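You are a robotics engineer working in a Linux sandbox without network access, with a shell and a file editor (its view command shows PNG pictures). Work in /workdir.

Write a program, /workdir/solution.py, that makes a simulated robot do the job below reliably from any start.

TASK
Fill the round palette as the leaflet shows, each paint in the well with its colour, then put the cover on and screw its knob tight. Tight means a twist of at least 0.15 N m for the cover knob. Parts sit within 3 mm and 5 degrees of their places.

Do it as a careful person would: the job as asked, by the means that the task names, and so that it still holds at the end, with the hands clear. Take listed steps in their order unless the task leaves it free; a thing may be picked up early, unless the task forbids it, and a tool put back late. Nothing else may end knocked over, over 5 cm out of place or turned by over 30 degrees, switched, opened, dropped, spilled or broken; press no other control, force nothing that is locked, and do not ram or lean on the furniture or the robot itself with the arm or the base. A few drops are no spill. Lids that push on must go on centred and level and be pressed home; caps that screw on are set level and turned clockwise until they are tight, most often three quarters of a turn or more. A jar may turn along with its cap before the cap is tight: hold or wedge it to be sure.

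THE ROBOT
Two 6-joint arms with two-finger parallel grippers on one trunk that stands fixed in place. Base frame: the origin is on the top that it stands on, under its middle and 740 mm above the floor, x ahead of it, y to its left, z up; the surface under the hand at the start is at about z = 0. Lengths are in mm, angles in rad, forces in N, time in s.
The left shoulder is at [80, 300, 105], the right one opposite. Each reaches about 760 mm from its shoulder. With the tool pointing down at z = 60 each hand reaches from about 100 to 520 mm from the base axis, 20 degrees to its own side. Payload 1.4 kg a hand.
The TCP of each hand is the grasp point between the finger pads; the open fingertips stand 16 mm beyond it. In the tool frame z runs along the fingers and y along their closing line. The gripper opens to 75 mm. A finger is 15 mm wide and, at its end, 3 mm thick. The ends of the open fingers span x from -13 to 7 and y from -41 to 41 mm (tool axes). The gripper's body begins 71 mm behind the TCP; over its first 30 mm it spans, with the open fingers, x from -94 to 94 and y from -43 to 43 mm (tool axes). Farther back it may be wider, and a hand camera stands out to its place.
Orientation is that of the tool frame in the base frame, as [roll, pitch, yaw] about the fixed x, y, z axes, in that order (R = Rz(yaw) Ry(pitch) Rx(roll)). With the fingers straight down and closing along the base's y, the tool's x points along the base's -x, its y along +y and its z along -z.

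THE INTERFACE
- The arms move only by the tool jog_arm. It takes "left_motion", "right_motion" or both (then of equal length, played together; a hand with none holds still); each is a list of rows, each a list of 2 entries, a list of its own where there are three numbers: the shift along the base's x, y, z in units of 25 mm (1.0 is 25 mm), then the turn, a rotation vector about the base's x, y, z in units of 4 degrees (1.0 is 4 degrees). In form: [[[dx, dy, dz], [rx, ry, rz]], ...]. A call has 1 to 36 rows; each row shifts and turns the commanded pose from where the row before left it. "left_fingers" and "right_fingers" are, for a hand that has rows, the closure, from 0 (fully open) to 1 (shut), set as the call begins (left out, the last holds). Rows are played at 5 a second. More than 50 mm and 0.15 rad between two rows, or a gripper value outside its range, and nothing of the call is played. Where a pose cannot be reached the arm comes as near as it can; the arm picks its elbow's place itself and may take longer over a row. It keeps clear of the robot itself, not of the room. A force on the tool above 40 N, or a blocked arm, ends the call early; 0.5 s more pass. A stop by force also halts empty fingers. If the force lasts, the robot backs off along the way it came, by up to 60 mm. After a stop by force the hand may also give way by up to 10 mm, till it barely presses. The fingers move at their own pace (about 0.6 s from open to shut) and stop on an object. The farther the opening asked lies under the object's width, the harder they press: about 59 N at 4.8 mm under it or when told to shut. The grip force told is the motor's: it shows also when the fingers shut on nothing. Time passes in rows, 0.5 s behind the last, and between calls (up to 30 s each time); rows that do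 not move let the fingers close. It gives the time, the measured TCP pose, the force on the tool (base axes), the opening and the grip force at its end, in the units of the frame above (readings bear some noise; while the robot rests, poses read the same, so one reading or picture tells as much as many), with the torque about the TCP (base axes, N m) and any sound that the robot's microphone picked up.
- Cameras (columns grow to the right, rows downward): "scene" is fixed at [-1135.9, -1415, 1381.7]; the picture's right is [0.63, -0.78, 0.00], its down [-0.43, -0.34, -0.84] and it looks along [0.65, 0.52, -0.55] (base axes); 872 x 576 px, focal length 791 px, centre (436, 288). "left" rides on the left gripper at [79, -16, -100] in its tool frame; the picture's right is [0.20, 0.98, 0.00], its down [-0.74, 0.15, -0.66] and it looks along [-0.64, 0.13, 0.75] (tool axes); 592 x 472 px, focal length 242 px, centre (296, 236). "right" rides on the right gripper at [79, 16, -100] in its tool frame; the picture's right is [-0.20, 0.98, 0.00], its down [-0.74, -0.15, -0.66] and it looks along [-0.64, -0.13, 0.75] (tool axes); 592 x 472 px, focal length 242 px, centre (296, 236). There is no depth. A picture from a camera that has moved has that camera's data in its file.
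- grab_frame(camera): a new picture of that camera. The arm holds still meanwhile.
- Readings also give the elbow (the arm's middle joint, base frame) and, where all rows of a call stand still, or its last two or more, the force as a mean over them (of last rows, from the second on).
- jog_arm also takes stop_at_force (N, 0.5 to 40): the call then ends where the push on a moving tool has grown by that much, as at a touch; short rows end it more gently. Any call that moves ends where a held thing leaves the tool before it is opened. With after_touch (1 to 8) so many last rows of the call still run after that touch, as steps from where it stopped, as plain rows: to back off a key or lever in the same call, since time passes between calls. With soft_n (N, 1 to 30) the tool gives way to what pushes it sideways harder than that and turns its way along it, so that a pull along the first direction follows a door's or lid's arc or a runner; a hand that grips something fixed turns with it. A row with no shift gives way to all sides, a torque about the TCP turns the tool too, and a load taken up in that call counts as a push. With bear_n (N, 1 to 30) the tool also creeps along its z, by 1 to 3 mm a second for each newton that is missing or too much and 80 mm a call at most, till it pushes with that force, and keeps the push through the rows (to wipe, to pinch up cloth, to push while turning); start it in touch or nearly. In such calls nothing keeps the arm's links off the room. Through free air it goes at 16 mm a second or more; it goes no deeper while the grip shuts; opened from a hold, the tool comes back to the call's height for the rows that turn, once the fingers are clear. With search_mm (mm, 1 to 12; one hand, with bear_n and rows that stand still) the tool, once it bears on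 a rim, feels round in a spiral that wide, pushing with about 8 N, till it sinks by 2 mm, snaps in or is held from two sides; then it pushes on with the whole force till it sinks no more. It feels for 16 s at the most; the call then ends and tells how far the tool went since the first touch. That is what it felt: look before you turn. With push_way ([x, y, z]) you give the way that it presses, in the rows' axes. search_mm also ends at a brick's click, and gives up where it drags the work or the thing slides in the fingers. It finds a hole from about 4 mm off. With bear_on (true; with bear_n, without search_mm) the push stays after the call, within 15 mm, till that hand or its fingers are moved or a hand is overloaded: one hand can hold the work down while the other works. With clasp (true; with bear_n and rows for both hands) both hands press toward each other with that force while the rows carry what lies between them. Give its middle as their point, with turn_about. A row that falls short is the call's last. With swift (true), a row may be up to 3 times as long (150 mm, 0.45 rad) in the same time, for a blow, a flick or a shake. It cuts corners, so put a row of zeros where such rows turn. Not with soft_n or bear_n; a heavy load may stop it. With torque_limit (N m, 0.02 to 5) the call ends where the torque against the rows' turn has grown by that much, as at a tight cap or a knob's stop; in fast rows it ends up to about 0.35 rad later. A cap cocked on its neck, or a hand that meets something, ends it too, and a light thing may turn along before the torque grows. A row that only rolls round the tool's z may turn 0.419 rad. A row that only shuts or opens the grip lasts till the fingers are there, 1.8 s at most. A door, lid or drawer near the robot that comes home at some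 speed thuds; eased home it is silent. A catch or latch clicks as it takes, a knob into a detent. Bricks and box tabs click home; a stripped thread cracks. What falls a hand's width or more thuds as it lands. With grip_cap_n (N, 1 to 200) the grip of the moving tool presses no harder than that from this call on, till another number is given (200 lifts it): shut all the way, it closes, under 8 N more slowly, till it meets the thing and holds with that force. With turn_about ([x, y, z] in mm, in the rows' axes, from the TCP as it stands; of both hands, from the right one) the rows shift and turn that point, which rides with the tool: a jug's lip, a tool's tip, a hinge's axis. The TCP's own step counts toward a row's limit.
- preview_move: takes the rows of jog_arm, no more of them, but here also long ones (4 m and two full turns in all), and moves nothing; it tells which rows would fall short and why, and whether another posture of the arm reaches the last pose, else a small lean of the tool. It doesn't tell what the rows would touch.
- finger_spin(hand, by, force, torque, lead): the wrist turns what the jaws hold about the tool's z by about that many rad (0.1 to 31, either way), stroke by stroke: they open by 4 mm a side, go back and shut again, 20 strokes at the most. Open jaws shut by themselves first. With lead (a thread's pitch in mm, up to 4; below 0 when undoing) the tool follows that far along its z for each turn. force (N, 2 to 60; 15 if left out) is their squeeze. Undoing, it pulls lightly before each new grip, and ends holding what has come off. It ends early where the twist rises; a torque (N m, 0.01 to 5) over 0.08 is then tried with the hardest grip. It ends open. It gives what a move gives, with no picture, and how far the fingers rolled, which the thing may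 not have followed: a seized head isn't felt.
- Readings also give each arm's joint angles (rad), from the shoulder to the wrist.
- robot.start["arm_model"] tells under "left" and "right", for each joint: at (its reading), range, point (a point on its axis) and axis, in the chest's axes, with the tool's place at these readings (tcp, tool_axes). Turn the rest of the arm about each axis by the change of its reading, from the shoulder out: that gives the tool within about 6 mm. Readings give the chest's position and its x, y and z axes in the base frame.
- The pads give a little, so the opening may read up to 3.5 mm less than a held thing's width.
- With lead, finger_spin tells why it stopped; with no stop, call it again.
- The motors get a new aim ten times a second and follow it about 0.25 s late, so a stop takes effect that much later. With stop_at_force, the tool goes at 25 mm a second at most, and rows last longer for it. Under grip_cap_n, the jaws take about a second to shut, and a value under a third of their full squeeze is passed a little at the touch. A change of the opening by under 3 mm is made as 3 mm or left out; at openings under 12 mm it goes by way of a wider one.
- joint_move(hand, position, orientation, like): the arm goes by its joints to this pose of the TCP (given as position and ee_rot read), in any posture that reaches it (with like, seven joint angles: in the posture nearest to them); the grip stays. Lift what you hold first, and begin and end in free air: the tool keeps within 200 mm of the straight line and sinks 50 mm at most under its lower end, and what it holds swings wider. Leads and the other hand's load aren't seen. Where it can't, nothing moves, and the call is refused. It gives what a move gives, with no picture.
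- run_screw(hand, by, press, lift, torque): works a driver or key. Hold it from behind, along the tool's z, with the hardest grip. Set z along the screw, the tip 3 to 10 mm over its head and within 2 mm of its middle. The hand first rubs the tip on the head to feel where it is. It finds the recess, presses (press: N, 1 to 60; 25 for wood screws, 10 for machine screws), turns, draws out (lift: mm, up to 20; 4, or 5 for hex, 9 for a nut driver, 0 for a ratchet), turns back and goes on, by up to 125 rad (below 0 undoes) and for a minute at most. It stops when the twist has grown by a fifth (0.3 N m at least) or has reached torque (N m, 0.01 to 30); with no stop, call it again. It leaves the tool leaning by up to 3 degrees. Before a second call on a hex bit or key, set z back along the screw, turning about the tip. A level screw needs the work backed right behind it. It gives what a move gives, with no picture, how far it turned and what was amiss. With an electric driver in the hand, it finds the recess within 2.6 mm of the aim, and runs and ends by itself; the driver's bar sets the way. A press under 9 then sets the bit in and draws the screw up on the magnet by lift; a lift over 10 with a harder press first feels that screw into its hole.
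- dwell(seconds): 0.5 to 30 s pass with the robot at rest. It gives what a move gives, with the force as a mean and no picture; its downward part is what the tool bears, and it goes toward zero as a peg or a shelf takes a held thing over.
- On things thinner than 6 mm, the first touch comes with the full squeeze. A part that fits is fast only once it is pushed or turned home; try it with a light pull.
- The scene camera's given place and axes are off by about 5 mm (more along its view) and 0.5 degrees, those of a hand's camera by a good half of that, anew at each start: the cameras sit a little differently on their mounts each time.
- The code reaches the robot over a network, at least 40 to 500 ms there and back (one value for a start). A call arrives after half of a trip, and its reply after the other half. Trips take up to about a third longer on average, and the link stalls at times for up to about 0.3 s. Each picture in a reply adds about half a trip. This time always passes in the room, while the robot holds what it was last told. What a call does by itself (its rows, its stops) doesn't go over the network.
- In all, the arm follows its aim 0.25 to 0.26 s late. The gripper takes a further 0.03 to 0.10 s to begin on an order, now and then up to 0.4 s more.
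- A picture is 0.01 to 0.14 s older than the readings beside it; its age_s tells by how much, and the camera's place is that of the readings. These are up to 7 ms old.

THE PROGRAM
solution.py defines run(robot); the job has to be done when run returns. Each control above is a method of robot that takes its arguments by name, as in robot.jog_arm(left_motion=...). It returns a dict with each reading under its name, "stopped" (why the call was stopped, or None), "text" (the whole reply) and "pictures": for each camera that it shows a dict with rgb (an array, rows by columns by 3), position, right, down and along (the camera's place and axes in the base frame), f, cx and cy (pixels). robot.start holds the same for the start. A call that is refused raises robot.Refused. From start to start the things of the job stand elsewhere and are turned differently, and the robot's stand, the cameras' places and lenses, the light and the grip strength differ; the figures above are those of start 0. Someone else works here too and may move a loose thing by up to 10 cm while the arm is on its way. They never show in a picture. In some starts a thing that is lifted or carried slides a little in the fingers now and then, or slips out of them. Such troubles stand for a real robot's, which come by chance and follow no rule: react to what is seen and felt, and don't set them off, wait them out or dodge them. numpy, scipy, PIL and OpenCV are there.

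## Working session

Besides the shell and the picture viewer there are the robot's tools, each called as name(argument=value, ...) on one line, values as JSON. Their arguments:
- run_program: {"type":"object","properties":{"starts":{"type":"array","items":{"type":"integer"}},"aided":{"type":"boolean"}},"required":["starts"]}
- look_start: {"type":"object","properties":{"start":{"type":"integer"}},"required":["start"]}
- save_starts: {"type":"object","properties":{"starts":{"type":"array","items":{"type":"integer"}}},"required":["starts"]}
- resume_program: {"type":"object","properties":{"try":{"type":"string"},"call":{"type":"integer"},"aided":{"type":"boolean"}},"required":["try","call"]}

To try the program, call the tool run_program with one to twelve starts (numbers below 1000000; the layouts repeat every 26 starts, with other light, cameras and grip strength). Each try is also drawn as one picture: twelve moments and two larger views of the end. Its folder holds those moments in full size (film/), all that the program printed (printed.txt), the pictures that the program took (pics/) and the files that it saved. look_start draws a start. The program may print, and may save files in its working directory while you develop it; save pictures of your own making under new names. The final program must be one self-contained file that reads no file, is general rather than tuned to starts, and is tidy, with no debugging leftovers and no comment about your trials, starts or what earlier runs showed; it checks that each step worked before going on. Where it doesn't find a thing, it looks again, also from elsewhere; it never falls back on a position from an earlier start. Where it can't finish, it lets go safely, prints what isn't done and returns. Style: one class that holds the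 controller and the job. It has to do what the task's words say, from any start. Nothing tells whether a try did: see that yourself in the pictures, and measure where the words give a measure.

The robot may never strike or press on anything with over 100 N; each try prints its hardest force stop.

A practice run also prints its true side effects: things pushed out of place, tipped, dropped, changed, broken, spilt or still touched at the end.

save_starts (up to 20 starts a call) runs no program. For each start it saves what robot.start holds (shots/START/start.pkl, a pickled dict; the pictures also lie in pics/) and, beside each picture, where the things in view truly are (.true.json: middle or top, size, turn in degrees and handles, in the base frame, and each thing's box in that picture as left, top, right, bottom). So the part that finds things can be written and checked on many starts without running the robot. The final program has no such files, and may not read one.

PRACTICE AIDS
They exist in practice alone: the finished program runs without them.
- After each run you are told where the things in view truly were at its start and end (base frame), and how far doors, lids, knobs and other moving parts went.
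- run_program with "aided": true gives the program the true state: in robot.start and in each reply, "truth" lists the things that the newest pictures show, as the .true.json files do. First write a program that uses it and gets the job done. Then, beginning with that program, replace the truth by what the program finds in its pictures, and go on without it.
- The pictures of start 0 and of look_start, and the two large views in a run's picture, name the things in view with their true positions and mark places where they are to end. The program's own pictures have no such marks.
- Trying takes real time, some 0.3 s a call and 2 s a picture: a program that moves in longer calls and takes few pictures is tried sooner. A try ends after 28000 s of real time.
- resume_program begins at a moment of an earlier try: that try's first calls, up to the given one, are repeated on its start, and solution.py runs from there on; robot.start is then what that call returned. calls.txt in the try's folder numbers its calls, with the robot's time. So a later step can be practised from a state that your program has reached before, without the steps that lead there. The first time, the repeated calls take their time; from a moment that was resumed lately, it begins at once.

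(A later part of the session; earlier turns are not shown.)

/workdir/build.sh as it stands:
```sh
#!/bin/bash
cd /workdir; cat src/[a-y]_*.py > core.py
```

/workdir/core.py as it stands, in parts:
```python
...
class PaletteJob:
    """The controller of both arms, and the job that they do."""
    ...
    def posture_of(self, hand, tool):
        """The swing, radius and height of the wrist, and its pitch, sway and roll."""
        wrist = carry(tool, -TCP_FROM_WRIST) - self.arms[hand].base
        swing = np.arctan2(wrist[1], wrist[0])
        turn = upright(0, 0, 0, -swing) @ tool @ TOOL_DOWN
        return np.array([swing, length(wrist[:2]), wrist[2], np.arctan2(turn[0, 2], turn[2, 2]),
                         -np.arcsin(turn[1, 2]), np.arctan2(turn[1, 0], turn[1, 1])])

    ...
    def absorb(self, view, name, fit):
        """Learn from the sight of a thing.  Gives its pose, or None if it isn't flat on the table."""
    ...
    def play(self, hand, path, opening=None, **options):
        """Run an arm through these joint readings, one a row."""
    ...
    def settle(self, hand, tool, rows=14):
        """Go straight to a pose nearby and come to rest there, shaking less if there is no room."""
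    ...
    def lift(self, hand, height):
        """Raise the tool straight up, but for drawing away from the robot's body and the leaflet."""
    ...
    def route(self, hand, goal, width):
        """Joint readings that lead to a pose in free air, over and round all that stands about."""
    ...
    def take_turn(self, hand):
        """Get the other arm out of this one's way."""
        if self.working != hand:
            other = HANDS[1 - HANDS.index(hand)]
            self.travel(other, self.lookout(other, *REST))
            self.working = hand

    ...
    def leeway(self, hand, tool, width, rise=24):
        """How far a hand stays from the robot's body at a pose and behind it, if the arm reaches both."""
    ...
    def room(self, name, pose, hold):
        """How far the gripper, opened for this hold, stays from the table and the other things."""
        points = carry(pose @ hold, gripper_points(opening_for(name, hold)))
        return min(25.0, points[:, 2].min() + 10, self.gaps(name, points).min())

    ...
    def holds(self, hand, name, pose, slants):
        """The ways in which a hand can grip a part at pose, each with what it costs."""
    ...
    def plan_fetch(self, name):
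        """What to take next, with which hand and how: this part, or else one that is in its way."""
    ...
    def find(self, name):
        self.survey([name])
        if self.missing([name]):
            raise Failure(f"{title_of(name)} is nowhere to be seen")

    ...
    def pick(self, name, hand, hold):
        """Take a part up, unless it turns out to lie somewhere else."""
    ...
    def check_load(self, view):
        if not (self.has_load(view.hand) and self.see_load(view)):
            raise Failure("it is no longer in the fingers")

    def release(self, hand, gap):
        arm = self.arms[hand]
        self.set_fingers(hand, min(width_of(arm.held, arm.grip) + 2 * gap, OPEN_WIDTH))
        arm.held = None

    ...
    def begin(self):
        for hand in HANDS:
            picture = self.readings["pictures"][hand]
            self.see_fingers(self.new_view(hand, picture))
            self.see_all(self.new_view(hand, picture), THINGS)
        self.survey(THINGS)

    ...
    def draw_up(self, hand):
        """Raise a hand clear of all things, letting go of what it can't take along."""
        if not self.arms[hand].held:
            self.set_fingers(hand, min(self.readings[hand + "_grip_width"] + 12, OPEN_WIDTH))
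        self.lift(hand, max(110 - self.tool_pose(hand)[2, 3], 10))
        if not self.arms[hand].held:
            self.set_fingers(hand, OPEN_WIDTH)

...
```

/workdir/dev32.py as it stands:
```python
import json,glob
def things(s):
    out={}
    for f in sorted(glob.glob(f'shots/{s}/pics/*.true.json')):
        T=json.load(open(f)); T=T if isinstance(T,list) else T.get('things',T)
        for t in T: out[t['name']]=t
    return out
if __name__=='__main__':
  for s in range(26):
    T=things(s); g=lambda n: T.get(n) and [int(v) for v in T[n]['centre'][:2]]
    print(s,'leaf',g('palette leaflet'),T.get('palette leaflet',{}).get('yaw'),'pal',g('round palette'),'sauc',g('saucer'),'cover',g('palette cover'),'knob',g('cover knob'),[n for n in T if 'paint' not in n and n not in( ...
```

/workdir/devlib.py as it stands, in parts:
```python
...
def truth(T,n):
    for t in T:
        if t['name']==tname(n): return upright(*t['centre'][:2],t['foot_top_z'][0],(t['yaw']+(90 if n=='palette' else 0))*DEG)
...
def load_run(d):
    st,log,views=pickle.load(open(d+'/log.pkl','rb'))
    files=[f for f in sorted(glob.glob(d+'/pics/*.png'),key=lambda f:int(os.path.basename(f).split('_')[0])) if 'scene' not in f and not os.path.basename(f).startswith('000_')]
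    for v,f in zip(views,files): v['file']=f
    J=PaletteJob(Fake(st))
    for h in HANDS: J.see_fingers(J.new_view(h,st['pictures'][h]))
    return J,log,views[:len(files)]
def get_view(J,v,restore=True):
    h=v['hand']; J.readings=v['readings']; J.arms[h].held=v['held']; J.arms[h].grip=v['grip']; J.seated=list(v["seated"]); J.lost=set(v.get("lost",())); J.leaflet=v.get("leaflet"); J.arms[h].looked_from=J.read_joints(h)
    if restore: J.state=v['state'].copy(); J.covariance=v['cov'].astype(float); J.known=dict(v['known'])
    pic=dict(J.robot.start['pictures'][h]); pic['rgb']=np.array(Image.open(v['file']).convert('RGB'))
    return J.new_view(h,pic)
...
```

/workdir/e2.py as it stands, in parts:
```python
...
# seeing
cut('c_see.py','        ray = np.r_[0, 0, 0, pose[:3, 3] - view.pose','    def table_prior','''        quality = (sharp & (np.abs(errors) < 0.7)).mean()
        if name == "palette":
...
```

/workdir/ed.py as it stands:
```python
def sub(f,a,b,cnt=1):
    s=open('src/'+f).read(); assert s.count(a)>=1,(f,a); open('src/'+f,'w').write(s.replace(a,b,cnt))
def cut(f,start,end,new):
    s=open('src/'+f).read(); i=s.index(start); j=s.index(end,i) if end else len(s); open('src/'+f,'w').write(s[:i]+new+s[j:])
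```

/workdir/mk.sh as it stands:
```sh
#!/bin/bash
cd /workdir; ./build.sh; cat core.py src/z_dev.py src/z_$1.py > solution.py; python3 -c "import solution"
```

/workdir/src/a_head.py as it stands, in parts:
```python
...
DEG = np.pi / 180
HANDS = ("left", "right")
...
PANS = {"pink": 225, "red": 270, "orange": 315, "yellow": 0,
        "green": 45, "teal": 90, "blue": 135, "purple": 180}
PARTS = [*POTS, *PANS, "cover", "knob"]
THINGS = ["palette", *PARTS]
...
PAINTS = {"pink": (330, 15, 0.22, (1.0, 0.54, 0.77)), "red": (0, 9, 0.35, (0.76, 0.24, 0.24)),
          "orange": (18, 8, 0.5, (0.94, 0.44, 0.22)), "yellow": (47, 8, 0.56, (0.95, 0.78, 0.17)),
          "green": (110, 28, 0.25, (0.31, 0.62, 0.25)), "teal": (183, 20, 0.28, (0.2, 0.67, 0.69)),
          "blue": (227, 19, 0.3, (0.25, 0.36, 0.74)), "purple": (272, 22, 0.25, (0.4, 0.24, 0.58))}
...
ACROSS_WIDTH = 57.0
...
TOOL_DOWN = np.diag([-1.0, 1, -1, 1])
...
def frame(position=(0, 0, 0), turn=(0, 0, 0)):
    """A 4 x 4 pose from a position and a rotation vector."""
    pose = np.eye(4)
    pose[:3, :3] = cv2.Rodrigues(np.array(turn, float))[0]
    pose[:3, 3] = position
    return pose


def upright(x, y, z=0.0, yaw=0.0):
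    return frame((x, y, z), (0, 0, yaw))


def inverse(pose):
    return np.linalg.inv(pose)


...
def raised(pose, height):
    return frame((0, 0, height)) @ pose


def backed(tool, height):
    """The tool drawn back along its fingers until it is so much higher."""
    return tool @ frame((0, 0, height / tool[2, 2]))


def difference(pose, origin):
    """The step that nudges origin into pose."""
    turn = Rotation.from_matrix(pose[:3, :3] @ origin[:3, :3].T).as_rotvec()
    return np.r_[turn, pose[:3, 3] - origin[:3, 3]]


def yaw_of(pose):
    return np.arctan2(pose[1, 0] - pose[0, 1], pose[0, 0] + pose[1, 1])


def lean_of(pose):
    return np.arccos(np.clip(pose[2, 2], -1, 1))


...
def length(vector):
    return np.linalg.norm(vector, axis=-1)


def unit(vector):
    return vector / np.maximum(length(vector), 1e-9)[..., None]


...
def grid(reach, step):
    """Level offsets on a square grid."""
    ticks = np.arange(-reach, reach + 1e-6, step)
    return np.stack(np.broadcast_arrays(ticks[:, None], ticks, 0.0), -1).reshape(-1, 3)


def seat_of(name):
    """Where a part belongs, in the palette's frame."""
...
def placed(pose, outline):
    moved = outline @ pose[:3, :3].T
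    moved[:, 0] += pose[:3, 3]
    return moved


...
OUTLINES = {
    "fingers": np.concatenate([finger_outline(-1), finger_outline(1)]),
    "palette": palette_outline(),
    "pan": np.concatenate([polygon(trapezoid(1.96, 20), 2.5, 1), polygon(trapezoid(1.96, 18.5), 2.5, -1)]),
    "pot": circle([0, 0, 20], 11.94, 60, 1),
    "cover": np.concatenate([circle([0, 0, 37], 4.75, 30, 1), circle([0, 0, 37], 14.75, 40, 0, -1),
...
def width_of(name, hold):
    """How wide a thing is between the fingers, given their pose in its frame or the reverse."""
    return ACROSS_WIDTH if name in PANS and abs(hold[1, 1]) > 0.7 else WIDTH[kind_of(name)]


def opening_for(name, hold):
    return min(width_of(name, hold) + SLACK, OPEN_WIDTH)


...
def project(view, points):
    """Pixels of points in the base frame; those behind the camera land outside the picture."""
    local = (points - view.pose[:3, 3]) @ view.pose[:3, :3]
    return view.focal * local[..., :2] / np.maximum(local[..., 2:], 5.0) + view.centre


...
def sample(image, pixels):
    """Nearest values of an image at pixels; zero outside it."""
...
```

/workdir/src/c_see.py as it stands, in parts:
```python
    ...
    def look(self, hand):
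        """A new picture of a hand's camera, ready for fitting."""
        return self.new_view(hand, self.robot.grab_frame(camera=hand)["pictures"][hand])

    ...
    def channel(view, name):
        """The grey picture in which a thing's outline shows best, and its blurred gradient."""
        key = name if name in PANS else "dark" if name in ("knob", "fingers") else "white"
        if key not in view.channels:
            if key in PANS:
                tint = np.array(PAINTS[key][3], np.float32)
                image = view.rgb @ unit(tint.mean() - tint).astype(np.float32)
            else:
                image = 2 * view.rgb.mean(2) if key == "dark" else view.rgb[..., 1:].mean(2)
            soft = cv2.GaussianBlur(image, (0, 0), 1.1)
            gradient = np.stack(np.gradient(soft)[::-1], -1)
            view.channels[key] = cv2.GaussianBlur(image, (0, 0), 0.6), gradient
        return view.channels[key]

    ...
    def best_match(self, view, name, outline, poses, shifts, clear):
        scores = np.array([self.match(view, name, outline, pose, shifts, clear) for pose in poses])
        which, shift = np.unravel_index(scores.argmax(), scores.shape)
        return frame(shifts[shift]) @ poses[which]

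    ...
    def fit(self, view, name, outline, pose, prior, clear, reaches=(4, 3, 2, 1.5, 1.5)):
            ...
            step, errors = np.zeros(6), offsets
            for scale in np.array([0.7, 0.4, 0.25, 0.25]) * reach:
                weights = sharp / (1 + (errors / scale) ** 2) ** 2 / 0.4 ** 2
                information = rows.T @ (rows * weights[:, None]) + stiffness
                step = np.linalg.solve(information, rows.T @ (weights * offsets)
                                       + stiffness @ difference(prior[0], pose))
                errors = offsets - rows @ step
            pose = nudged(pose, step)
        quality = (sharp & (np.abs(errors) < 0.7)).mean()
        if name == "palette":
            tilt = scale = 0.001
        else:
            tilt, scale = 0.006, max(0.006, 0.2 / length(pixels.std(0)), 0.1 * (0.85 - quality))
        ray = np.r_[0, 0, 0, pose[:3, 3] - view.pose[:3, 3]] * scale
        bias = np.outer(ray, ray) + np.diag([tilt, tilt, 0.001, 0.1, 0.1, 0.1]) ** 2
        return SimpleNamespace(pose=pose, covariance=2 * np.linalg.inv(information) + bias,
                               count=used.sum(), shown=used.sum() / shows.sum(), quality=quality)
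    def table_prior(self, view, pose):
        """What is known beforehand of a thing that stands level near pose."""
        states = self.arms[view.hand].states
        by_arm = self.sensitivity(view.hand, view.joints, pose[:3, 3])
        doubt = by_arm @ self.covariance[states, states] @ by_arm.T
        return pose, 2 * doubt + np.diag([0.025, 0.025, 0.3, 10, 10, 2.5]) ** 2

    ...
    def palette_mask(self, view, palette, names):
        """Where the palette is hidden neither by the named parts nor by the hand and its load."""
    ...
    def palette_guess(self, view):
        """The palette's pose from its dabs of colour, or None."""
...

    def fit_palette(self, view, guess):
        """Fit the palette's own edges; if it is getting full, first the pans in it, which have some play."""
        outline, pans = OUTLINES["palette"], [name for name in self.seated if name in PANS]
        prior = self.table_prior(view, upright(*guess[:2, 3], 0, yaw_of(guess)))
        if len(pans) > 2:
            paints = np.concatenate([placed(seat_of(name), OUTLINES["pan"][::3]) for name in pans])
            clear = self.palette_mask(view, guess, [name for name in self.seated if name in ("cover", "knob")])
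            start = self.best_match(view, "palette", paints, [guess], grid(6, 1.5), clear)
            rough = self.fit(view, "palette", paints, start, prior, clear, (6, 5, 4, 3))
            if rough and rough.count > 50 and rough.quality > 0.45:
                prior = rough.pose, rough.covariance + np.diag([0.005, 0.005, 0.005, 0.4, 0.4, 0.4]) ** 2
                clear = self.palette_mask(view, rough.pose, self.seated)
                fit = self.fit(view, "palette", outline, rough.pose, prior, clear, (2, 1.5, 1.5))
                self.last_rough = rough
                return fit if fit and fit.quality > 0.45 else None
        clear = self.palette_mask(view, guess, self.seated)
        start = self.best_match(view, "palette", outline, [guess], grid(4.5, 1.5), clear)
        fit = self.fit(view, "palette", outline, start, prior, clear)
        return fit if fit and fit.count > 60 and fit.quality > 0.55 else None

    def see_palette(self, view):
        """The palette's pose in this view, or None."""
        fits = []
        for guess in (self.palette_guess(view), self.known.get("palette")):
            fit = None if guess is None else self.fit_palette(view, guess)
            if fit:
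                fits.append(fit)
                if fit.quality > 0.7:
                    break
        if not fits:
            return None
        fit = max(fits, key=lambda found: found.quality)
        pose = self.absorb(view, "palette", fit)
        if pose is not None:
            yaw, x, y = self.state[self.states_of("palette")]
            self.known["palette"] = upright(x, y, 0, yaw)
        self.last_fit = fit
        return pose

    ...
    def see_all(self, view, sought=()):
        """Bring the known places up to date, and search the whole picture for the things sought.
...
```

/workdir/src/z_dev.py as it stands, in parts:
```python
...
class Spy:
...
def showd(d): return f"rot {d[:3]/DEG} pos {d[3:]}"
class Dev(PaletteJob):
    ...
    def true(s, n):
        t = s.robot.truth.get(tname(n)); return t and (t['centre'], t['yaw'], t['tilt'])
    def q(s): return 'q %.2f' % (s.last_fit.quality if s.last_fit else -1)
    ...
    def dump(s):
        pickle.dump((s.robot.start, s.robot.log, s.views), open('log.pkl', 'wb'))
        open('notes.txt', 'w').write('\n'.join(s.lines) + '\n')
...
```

```bash
cd /workdir && cat > e3.py <<'E'
from ed import *
sub('c_see.py','quality = (sharp & (np.abs(errors) < 0.7)).mean()','quality = (sharp & (np.abs(errors) < 0.47 * reach)).mean()')
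cut('c_see.py','    def fit_palette(','        pose = self.absorb(view, "palette", fit)','''    def fit_bare_palette(self, view, guess):
        """Fit the palette by its own edges alone."""
        outline, clear = OUTLINES["palette"], self.palette_mask(view, guess, self.seated)
        start = self.best_match(view, "palette", outline, [guess], grid(4.5, 1.5), clear)
        prior = self.table_prior(view, upright(*start[:2, 3], 0, yaw_of(start)))
        fit = self.fit(view, "palette", outline, start, prior, clear)
        return fit if fit and fit.count > 60 and fit.quality > 0.55 else None

    def fit_full_palette(self, view, guess):
        """Fit the palette by the pans in it, which have some play, and then by what shows of its edges."""
        paints = [placed(seat_of(name), OUTLINES["pan"][::3]) for name in self.seated if name in PANS]
        if len(paints) < 4:
            return None
        outline = np.concatenate(paints)
        clear = self.palette_mask(view, guess, [name for name in self.seated if name in ("cover", "knob")])
        start = self.best_match(view, "palette", outline, [guess], grid(7.5, 1.5), clear)
        prior = self.table_prior(view, upright(*start[:2, 3], 0, yaw_of(start)))
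        rough = self.fit(view, "palette", outline, start, prior, clear, (8, 6, 5, 4, 3))
        self.last_rough = rough
        if not rough or rough.count < 60 or rough.quality < 0.7:
            return None
        prior = rough.pose, rough.covariance + np.diag([0.005, 0.005, 0.005, 0.4, 0.4, 0.4]) ** 2
        clear = self.palette_mask(view, rough.pose, self.seated)
        fit = self.fit(view, "palette", OUTLINES["palette"], rough.pose, prior, clear, (3, 2, 1.5, 1.5))
        return fit if fit and fit.quality > 0.55 else None

    def see_palette(self, view):
        """The palette's pose in this view, or None."""
        guesses = [guess for guess in (self.known.get("palette"), self.palette_guess(view)) if guess is not None]
        fit = None
        for way, guess in itertools.product((self.fit_full_palette, self.fit_bare_palette), guesses):
            if not fit or fit.quality < 0.7 and way == self.fit_bare_palette:
                found = way(view, guess)
                fit = found if found and (not fit or found.quality > fit.quality + 0.1) else fit
        if not fit:
            return None
''')
E
PYTHONPATH=. python3 e3.py && ./mk.sh full && cat > dev53.py <<'E'
import sys
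from devlib import *
for d in sys.argv[1:]:
    J,log,views=load_run('runs/'+d); R=[]
    for v in views:
        if v['hand']!='right' or len([n for n in v['seated'] if n in PANS])<4 or 'palette' not in v['known']: continue
        view=get_view(J,v); P=v['known']['palette']
        if length((view.pose-P)[:3,3])>220 or not sample(view.clear*0+1,project(view,P[None,:3,3]))[0]: continue
        s=''
        for g in (P,J.palette_guess(view)):
            if g is None: s+=' | -'; continue
            f=J.fit_full_palette(view,g); r=J.last_rough; o=J.fit_bare_palette(view,g)
            s+=' | r %s f %s o %s'%(r and '%d %.2f'%(r.count,r.quality),f and '%.2f'%f.quality,o and '%.2f'%o.quality)
            if f: s+=' df %.1f'%length((f.pose-r.pose)[:3,3])
            if f and o: s+=' do %.1f'%length((f.pose-o.pose)[:3,3])
        print(d[-2:],v['n'],len(J.seated),v['held'],s)
E
(python3 dev53.py 019_start39 > tmp/o1 &  python3 dev53.py 019_start49 > tmp/o2; wait; cut -c1-190 tmp/o1 | awk 'NR%2==0' | head -42; cut -c1-190 tmp/o2)
```

```text
39 211 7 green  | r 45 1.00 f None o 0.98 | r 44 1.00 f None o 0.98
39 246 8 teal  | r 71 0.97 f 0.94 o 0.90 df 1.5 do 0.1 | r 73 0.97 f 0.94 o 0.95 df 1.4 do 0.0
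39 252 8 None  | r 82 0.98 f 0.82 o 0.82 df 1.4 do 0.1 | r 82 0.98 f 0.83 o 0.83 df 1.5 do 0.1
39 283 9 blue  | r 82 0.80 f 0.87 o 0.89 df 0.8 do 0.4 | r 83 0.83 f 0.87 o 0.91 df 0.8 do 0.2
39 314 10 purple  | r 97 0.85 f 0.82 o 0.77 df 1.1 do 0.2 | r 97 0.85 f 0.82 o 0.73 df 1.1 do 3.5
39 318 10 purple  | r 82 0.50 f None o 0.77 | r 82 0.83 f 0.82 o 0.71 df 0.9 do 2.6
39 323 10 purple  | r 88 0.53 f None o 0.65 | r 81 0.85 f 0.72 o 0.57 df 0.9 do 3.8
39 328 10 purple  | r 92 0.60 f None o 0.75 | r 84 0.42 f None o 0.60
39 333 10 purple  | r 81 0.28 f None o 0.81 | r 86 0.49 f None o None
39 338 10 purple  | r 89 0.47 f None o 0.74 | r 87 0.48 f None o None
39 343 10 purple  | r 91 0.43 f None o 0.78 | r 88 0.43 f None o 0.67
39 348 10 purple  | r 87 0.49 f None o 0.77 | r 88 0.34 f None o None
39 353 10 purple  | r 88 0.49 f None o 0.76 | r 87 0.37 f None o None
39 361 10 purple  | r 106 0.79 f 0.84 o None df 2.3 | r 103 0.86 f 0.82 o 0.73 df 1.0 do 2.8
39 365 10 purple  | r 90 0.86 f 0.86 o 0.72 df 1.0 do 3.7 | r 96 0.45 f None o 0.60
39 370 10 purple  | r 89 0.83 f 0.69 o 0.72 df 1.1 do 3.3 | r 89 0.83 f 0.69 o 0.59 df 1.1 do 1.9
39 375 10 purple  | r 90 0.86 f 0.79 o 0.66 df 0.9 do 3.9 | r 90 0.86 f 0.79 o 0.62 df 0.9 do 4.7
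39 380 10 purple  | r 86 0.83 f 0.81 o 0.81 df 1.0 do 0.3 | r 86 0.84 f 0.81 o 0.69 df 1.0 do 1.4
39 397 11 cover  | r 142 0.92 f 0.90 o 0.95 df 1.3 do 0.1 | r 143 0.92 f 0.90 o 0.91 df 1.3 do 0.0
39 417 12 knob  | r 142 0.92 f 0.82 o 0.81 df 1.3 do 0.1 | r 142 0.92 f 0.82 o 0.84 df 1.3 do 0.1
39 422 12 knob  | r 141 0.90 f 0.83 o 0.87 df 1.2 do 0.1 | r 141 0.91 f 0.84 o 0.86 df 1.2 do 0.1
39 431 13 None  | r 149 0.93 f 0.79 o 0.79 df 1.0 do 0.1 | r 149 0.93 f 0.78 o 0.80 df 1.0 do 0.1
39 443 13 None  | r 151 0.95 f 0.84 o 0.83 df 1.0 do 0.1 | r 151 0.94 f 0.85 o 0.83 df 1.1 do 0.1
39 455 13 None  | r 146 0.95 f 0.81 o 0.82 df 1.0 do 0.0 | r 146 0.94 f 0.81 o 0.81 df 1.0 do 0.1
39 467 13 None  | r 149 0.95 f 0.82 o 0.82 df 1.0 do 0.0 | r 149 0.95 f 0.82 o 0.83 df 1.0 do 0.0
39 479 13 None  | r 143 0.92 f 0.79 o 0.80 df 1.0 do 0.1 | r 143 0.92 f 0.79 o 0.81 df 1.0 do 0.1
39 495 13 None  | r 146 0.92 f 0.79 o 0.82 df 0.9 do 0.1 | r 146 0.92 f 0.79 o 0.85 df 0.9 do 0.1
49 241 7 green  | r 55 0.82 f None o 0.79 | r 57 0.77 f None o 0.83
49 243 7 green  | r 49 0.90 f None o 0.88 | r 58 0.59 f None o 0.76
49 247 7 None  | r 53 0.89 f None o 0.77 | r 53 0.89 f None o 0.72
49 274 8 teal  | r 76 1.00 f 0.92 o 0.90 df 1.2 do 0.1 | r 76 1.00 f 0.92 o 0.94 df 1.3 do 0.1
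49 276 8 teal  | r 63 1.00 f 0.91 o 0.91 df 1.0 do 0.1 | r 64 1.00 f 0.92 o 0.91 df 1.0 do 0.1
49 280 8 None  | r 81 1.00 f 0.79 o 0.79 df 0.7 do 0.1 | r 81 1.00 f 0.78 o 0.80 df 0.7 do 0.1
49 307 9 blue  | r 100 0.93 f 0.90 o 0.84 df 0.6 do 0.0 | r 100 0.93 f 0.90 o 0.94 df 0.5 do 0.2
49 309 9 blue  | r 84 0.85 f 0.88 o 0.90 df 0.9 do 0.4 | r 85 0.82 f 0.89 o 0.93 df 0.9 do 0.3
49 313 9 None  | r 105 0.86 f 0.75 o 0.77 df 0.3 do 0.0 | r 105 0.85 f 0.75 o 0.79 df 0.3 do 0.1
49 342 10 purple  | r 90 0.93 f 0.79 o 0.74 df 0.7 do 0.4 | r 90 0.93 f 0.78 o 0.71 df 0.7 do 0.2
49 344 10 purple  | r 84 0.96 f 0.78 o 0.77 df 0.7 do 0.2 | r 84 0.96 f 0.78 o 0.65 df 0.8 do 0.5
49 348 10 None  | r 94 0.96 f 0.74 o 0.74 df 0.6 do 0.2 | r 94 0.96 f 0.73 o 0.67 df 0.6 do 0.2
49 361 11 cover  | r 143 0.94 f 0.87 o 0.90 df 0.5 do 0.0 | r 143 0.94 f 0.87 o 0.92 df 0.5 do 0.0
49 366 11 None  | r 149 0.93 f 0.78 o 0.71 df 0.6 do 0.3 | r 149 0.93 f 0.77 o 0.64 df 0.6 do 1.1
```

```bash
cd /workdir && cat > e4.py <<'E'
from ed import *
cut('c_see.py','        key = name if name in PANS else','            soft = cv2.Gauss','''        key = name if name in (*PANS, "paints") else "dark" if name in ("knob", "fingers") else "white"
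        if key not in view.channels:
            if key in PANS:
                tint = np.array(PAINTS[key][3], np.float32)
                image = view.rgb @ unit(tint.mean() - tint).astype(np.float32)
            elif key == "paints":
                image = -100 * np.ptp(view.rgb, axis=2) / (view.rgb.max(2) + 20)
            else:
                image = 2 * view.rgb.mean(2) if key == "dark" else view.rgb[..., 1:].mean(2)
''')
sub('c_see.py','start = self.best_match(view, "palette", outline, [guess], grid(7.5, 1.5), clear)','start = self.best_match(view, "paints", outline, [guess], grid(7.5, 1.5), clear)')
sub('c_see.py','rough = self.fit(view, "palette", outline, start, prior, clear, (8, 6, 5, 4, 3))','rough = self.fit(view, "paints", outline, start, prior, clear, (12, 9, 6, 4, 3))')
sub('c_see.py','np.diag([0.005, 0.005, 0.005, 0.4, 0.4, 0.4])','np.diag([0.003, 0.003, 0.005, 0.5, 0.5, 0.5])')
E
PYTHONPATH=. python3 e4.py && ./mk.sh full && (python3 dev53.py 019_start39 > tmp/o1 &  python3 dev53.py 019_start49 > tmp/o2; wait; cut -c1-190 tmp/o1 | awk 'NR%2==0' | head -22; cut -c1-190 tmp/o2| awk 'NR%2==0')
```

```text
39 211 7 green  | r 45 1.00 f None o 0.98 | r 44 1.00 f None o 0.98
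39 246 8 teal  | r 71 0.99 f 0.94 o 0.90 df 0.9 do 0.1 | r 73 0.99 f 0.94 o 0.95 df 0.8 do 0.0
39 252 8 None  | r 83 1.00 f 0.82 o 0.82 df 0.8 do 0.0 | r 83 1.00 f 0.82 o 0.83 df 0.8 do 0.0
39 283 9 blue  | r 82 1.00 f 0.87 o 0.89 df 0.5 do 0.2 | r 83 1.00 f 0.86 o 0.91 df 0.5 do 0.0
39 314 10 purple  | r 99 0.92 f 0.82 o 0.77 df 0.6 do 0.0 | r 99 0.93 f 0.82 o 0.73 df 0.6 do 3.4
39 318 10 purple  | r 83 0.88 f 0.83 o 0.77 df 1.1 do 0.1 | r 83 0.88 f 0.82 o 0.71 df 1.1 do 2.6
39 323 10 purple  | r 80 0.84 f 0.71 o 0.65 df 1.1 do 5.8 | r 80 0.84 f 0.69 o 0.57 df 1.1 do 3.6
39 328 10 purple  | r 84 0.87 f 0.73 o 0.75 df 1.0 do 5.9 | r 84 0.87 f 0.73 o 0.60 df 1.0 do 1.8
39 333 10 purple  | r 82 0.88 f 0.85 o 0.81 df 1.0 do 6.7 | r 82 0.87 f 0.85 o None df 1.0
39 338 10 purple  | r 80 0.85 f 0.82 o 0.74 df 1.0 do 6.0 | r 80 0.84 f 0.82 o None df 1.0
39 343 10 purple  | r 80 0.81 f 0.82 o 0.78 df 1.1 do 6.4 | r 80 0.81 f 0.82 o 0.67 df 1.1 do 6.5
39 348 10 purple  | r 80 0.86 f 0.86 o 0.77 df 0.9 do 6.0 | r 80 0.86 f 0.86 o None df 0.9
39 353 10 purple  | r 82 0.88 f 0.85 o 0.76 df 0.9 do 6.3 | r 82 0.88 f 0.85 o None df 0.9
39 361 10 purple  | r 103 0.92 f 0.81 o None df 0.5 | r 103 0.92 f 0.80 o 0.73 df 0.5 do 2.7
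39 365 10 purple  | r 89 0.91 f 0.86 o 0.72 df 0.6 do 3.5 | r 89 0.91 f 0.86 o 0.60 df 0.5 do 1.5
39 370 10 purple  | r 89 0.90 f 0.68 o 0.72 df 0.7 do 3.2 | r 89 0.89 f 0.68 o 0.59 df 0.8 do 1.8
39 375 10 purple  | r 90 0.92 f 0.79 o 0.66 df 0.6 do 3.8 | r 90 0.91 f 0.79 o 0.62 df 0.6 do 4.6
39 380 10 purple  | r 86 0.88 f 0.82 o 0.81 df 0.6 do 0.1 | r 86 0.88 f 0.82 o 0.69 df 0.6 do 1.2
39 397 11 cover  | r 144 0.91 f 0.90 o 0.95 df 0.5 do 0.0 | r 144 0.92 f 0.90 o 0.91 df 0.5 do 0.0
39 417 12 knob  | r 142 0.92 f 0.80 o 0.81 df 0.7 do 0.0 | r 142 0.92 f 0.80 o 0.84 df 0.7 do 0.0
39 422 12 knob  | r 141 0.92 f 0.85 o 0.87 df 0.6 do 0.0 | r 141 0.93 f 0.85 o 0.86 df 0.6 do 0.0
39 431 13 None  | r 150 0.98 f 0.78 o 0.79 df 0.7 do 0.0 | r 150 0.98 f 0.79 o 0.80 df 0.7 do 0.1
49 243 7 green  | r 49 0.86 f None o 0.88 | r 49 0.86 f None o 0.76
49 274 8 teal  | r 76 1.00 f 0.92 o 0.90 df 0.6 do 0.0 | r 76 1.00 f 0.93 o 0.94 df 0.6 do 0.0
49 280 8 None  | r 81 1.00 f 0.78 o 0.79 df 0.4 do 0.1 | r 81 1.00 f 0.78 o 0.80 df 0.4 do 0.1
49 309 9 blue  | r 85 0.99 f 0.89 o 0.90 df 0.6 do 0.1 | r 86 0.99 f 0.89 o 0.93 df 0.6 do 0.0
49 342 10 purple  | r 90 0.90 f 0.79 o 0.74 df 0.4 do 0.3 | r 90 0.91 f 0.78 o 0.71 df 0.4 do 0.1
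49 348 10 None  | r 94 0.94 f 0.74 o 0.74 df 0.4 do 0.0 | r 94 0.94 f 0.74 o 0.67 df 0.4 do 0.1
49 366 11 None  | r 149 0.97 f 0.75 o 0.71 df 0.6 do 0.3 | r 149 0.95 f 0.75 o 0.64 df 0.6 do 1.1
```

```bash
cd /workdir && cat > e5.py <<'E'
from ed import *
cut('c_see.py','        guesses = [guess for guess in (self.known','        pose = self.absorb(view, "palette", fit)','''        guesses = [guess for guess in (self.palette_guess(view), self.known.get("palette")) if guess is not None]
        fit = next(filter(None, (self.fit_full_palette(view, guess) for guess in guesses)), None)
        fit = fit or max(filter(None, (self.fit_bare_palette(view, guess) for guess in guesses)),
                         key=lambda found: found.quality, default=None)
        if not fit:
            return None
''')
sub('c_see.py','        self.last_rough = rough\n','')
E
PYTHONPATH=. python3 e5.py && ./mk.sh full && cat > dev13.py <<'E'
import sys,time
from devlib import *
from dev32 import things
class F(Fake):
    def preview_move(s,**k): return {}
off=np.array(eval(sys.argv[1]),float)
for s in [int(a) for a in sys.argv[2:]] or range(26):
    J=PaletteJob(F(pickle.load(open(f'shots/{s}/start.pkl','rb')))); T=things(s); J.take_turn=lambda h:None; J.hindrance=lambda *a:0
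    for n in THINGS:
        p=truth(T.values(),n)
        if p is not None: J.known[n]=frame(off)@p
    if 'palette leaflet' in T: J.leaflet=np.r_[np.array(T['palette leaflet']['centre'][:2])-[104,0],0]+off
    out=[]; t=time.time()
    for n in PARTS:
        if n not in J.known: continue
        try:
            m,h,hold=J.plan_fetch(n); assert m==n,m; tool=J.known[n]@hold; w=opening_for(n,hold); J.route(h,backed(tool,36),w); po=J.posture_of(h,tool)/DEG
            lw,rm=J.leeway(h,tool,w),J.room(n,J.known[n],hold)
            if lw<15 or rm<8 or (lean_of(hold@TOOL_DOWN)>25*DEG) or w==75: out.append(f"{n}:{h[0]}{'X' if w==75 else ''} lw{lw:.0f} room{rm:.0f} p{po[3]:.0f} s{po[4]:.0f} r{po[5]:.0f}")
        except (Failure,AssertionError) as e: out.append(f'{n} FAIL {str(e)[:9]} {J.known[n][:2,3]}')
        J.seated.append(n); del J.known[n]
    print(s,'%.0fs'%(time.time()-t),' | '.join(out),flush=True)
E
(python3 dev13.py '[0,0,0]' > tmp/o1 & python3 dev13.py '[-10,0,0]' > tmp/o2; wait; cat tmp/o1; echo; cat tmp/o2)
```

```text
0 3s 
1 3s 
2 2s 
3 3s grey:r lw4 room20 p0 s-0 r-57 | green:l lw60 room6 p-5 s-6 r-49
4 3s 
5 4s grey:r lw-4 room20 p0 s-0 r-32 | brown:r lw7 room14 p32 s1 r-2 | green:r lw60 room3 p0 s-0 r-110 | teal:l lw34 room6 p0 s-0 r-29 | blue:l lw0 room20 p0 s-0 r-21
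6 3s 
7 3s black:r lw13 room20 p0 s-0 r-25
8 4s black:r lw14 room20 p0 s-0 r-26 | brown:r lw11 room20 p0 s-0 r-28 | yellow:l lw6 room11 p32 s6 r-9
9 2s grey:r lw8 room20 p0 s-0 r-29
10 3s orange:r lw60 room4 p-5 s7 r55
11 3s red:r lw60 room4 p0 s-0 r48
12 3s 
13 4s grey:r lw10 room15 p22 s9 r-22
14 3s red:r lw60 room8 p0 s-0 r46
15 3s grey:r lw-1 room20 p0 s-0 r35 | brown:r lw14 room20 p0 s-0 r-29
16 3s black:r lw3 room20 p0 s-0 r-29 | red:r lw60 room6 p0 s-0 r44
17 4s 
18 3s black:r lw11 room20 p0 s-0 r-21
19 3s green:r lw60 room4 p-11 s-6 r63
20 4s 
21 4s 
22 3s 
23 3s black:r lw1 room20 p0 s-0 r-29 | orange:r lw60 room6 p-9 s14 r57 | knob:l lw60 room14 p-11 s-30 r111
24 3s green:r lw60 room6 p-6 s15 r-113
25 3s 

0 3s 
1 3s yellow:r lw15 room20 p0 s-0 r48
2 2s black:r lw9 room20 p0 s-0 r-21 | brown:r lw9 room20 p0 s-0 r-17
3 3s grey:r lw-0 room20 p0 s-0 r-48 | green:l lw60 room6 p-5 s-6 r-49
4 3s black:r lw11 room20 p0 s-0 r-23
5 3s grey:r lw-2 room20 p0 s-0 r-24 | brown:r lw0 room14 p32 s0 r-0 | green:r lw60 room3 p0 s-0 r-111 | teal:l lw27 room6 p0 s-0 r-27 | blue:l lw-4 room11 p5 s-11 r-25
6 3s 
7 3s black:r lw5 room20 p0 s-0 r-23
8 4s brown:r lw10 room20 p0 s-0 r-42 | yellow:l lw-3 room12 p25 s0 r-14 | blue:l lw13 room17 p-7 s-3 r-20
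9 2s grey:r lw-2 room20 p0 s-0 r-31
10 3s orange:r lw60 room4 p-5 s6 r54
11 3s red:r lw60 room4 p0 s-0 r47
12 3s 
13 4s grey:r lw2 room15 p22 s10 r-23
14 3s red:r lw60 room8 p0 s-0 r45
15 3s grey:r lw13 room15 p22 s10 r-24 | brown:r lw8 room20 p0 s-0 r-26
16 3s black:r lw-5 room20 p0 s-0 r-27 | red:r lw60 room6 p0 s-0 r43
17 4s grey:r lw11 room15 p22 s10 r-24
18 3s black:r lw3 room20 p0 s-0 r-29 | grey:r lw9 room20 p0 s-0 r-48
19 3s green:r lw60 room4 p-11 s-6 r62
20 3s 
21 3s 
22 3s 
23 3s black:r lw11 room16 p15 s5 r-18 | orange:r lw60 room6 p-9 s13 r56 | knob:l lw60 room14 p-11 s-30 r112
24 3s green:r lw60 room6 p-8 s14 r58
25 3s 
```

```bash
cd /workdir && cat > src/z_exp10.py <<'E'
def run(robot):
    J = Dev(Spy(robot))
    try:
        J.begin()
        for name, want, cap in [('orange', 32, 200), ('green', 40, 200), ('pink', 0, 200), ('teal', 0, 200), ('orange', 40, 15), ('green', 32, 15), ('pink', 16, 15), ('yellow', 0, 15)]:
            J.find(name); pose = J.known[name]
            ways = [w for h in HANDS for w in J.holds(h, name, pose, [(want, 0), (-want, 0)]) if width_of(name, w[2]) == ACROSS_WIDTH]
            if not ways: print(name, 'no way'); continue
            _, hand, hold = min(ways, key=lambda w: w[0] + J.posture_of(w[1], pose @ w[2])[3] * 30)
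            J.take_turn(hand); J.play(hand, [J.arms[hand].aim], grip_cap_n=cap)
            t0 = J.true(name); n0 = J.robot.n
            try:
                J.pick(name, hand, hold); arm = J.arms[hand]
                print(n0, name, hand, want, cap, 'hold', hold[:3, 3], hold[:3, 2], t0, '->', J.true(name), 'w', J.readings[hand + '_grip_width'], J.readings[hand + '_gripper_force'], showd(difference(inverse(arm.grip), hold)), J.q())
                J.readings = robot.dwell(seconds=5); J.check_load(J.look(hand)); print('    after 5 s', J.true(name), J.readings[hand + '_grip_width'])
                J.settle(hand, raised(pose @ inverse(arm.grip), 0.5), 6); J.release(hand, 8); J.lift(hand, 40); J.see_all(J.look(hand)); print('    down', J.true(name))
            except Failure as e:
                print(n0, name, hand, want, cap, 'hold', hold[:3, 3], hold[:3, 2], 'FAIL', e, J.readings[hand + '_grip_width']); J.arms[hand].held = None; J.draw_up(hand); J.known.pop(name, None); J.see_all(J.look(hand), [name]); print('    ', t0, '->', J.true(name))
    finally:
        J.dump()
E
./mk.sh exp10
```

```text
(no output)
```

run_program(starts=[0], aided=true)

```text
start 0: the program crashed; ended at 53 s after 33 calls; force stops 0; side effects: none; picture: runs/021_start0/film.png
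truly, at the start (base frame, mm): round palette middle [337.0, -202.0, 35.0], turned -99.0 degrees; blue paint pan middle [170.0, -81.0, 10.0], turned -1.0 degrees; red paint pan middle [376.0, -13.0, 10.0], turned -1.0 degrees; green paint pan middle [473.0, -15.0, 10.0], turned 12.0 degrees; yellow paint pan middle [216.0, 21.0, 10.0], turned 1.0 degrees; purple paint pan middle [289.0, -14.0, 10.0], turned -13.0 degrees; orange paint pan middle [470.0, 85.0, 10.0], turned -5.0 degrees; teal paint pan middle [245.0, 189.0, 10.0], turned -12.0 degrees; pink paint pan middle [353.0, 81.0, 10.0], turned -27.0 degrees; grey paint pot middle [210.0, -369.0, 10.0], turned -91.0 degrees; black paint pot middle [210.0, -429.0, 10.0], turned -61.0 degrees; brown paint pot middle [223.0, -505.0, 10.0], turned -103.0 degrees; palette cover middle [408.0, -466.0, 18.0], turned -92.0 degrees; cover knob middle [462.0, 195.0, 9.0], turned -96.0 degrees; palette leaflet middle [644.0, -154.0, 133.0], turned -92.0 degrees; saucer middle [57.0, -535.0, 14.0], turned -90.0 degrees
truly, at the end (base frame, mm): round palette middle [337.0, -202.0, 35.0], turned -99.0 degrees; blue paint pan middle [170.0, -81.0, 10.0], turned -1.0 degrees; red paint pan middle [376.0, -13.0, 10.0], turned -1.0 degrees; green paint pan middle [473.0, -15.0, 10.0], turned 12.0 degrees; yellow paint pan middle [216.0, 21.0, 10.0], turned 1.0 degrees; purple paint pan middle [289.0, -14.0, 10.0], turned -13.0 degrees; orange paint pan middle [504.0, 87.0, 10.0], turned -28.0 degrees; teal paint pan middle [245.0, 189.0, 10.0], turned -12.0 degrees; pink paint pan middle [353.0, 81.0, 10.0], turned -27.0 degrees; grey paint pot middle [210.0, -369.0, 10.0], turned -91.0 degrees; black paint pot middle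 [210.0, -429.0, 10.0], turned -61.0 degrees; brown paint pot middle [223.0, -505.0, 10.0], turned -103.0 degrees; palette cover middle [408.0, -466.0, 18.0], turned -92.0 degrees; cover knob middle [462.0, 195.0, 9.0], turned -96.0 degrees; palette leaflet middle [644.0, -154.0, 133.0], turned -92.0 degrees
11 orange left 32 200 hold [-12.2    0.    20.22] [ 0.53  0.   -0.85] FAIL the fingers did not close on it 73.5
     ([470.0, 85.0, 10.0], -5.0, 0) -> ([504.0, 87.0, 10.0], -28.0, 0)
Traceback (most recent call last):
ValueError: not enough values to unpack (expected 2, got 0)

During handling of the above exception, another exception occurred:

Traceback (most recent call last):
  File "solution.py", line 1865, in run
    print(n0, name, hand, want, cap, 'hold', hold[:3, 3], hold[:3, 2], t0, '->', J.true(name), 'w', J.readings[hand + '_grip_width'], J.readings[hand + '_gripper_force'], showd(difference(inverse(arm.grip), hold)), J.q())
                                                                                                                                                                                            ~~~~~~~^^^^^^^^^^
  File "solution.py", line 117, in inverse
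    return np.linalg.inv(pose)
           ~~~~~~~~~~~~~^^^^^^
numpy.linalg.LinAlgError: 0-dimensional array given. Array must be at least two-dimensional
```

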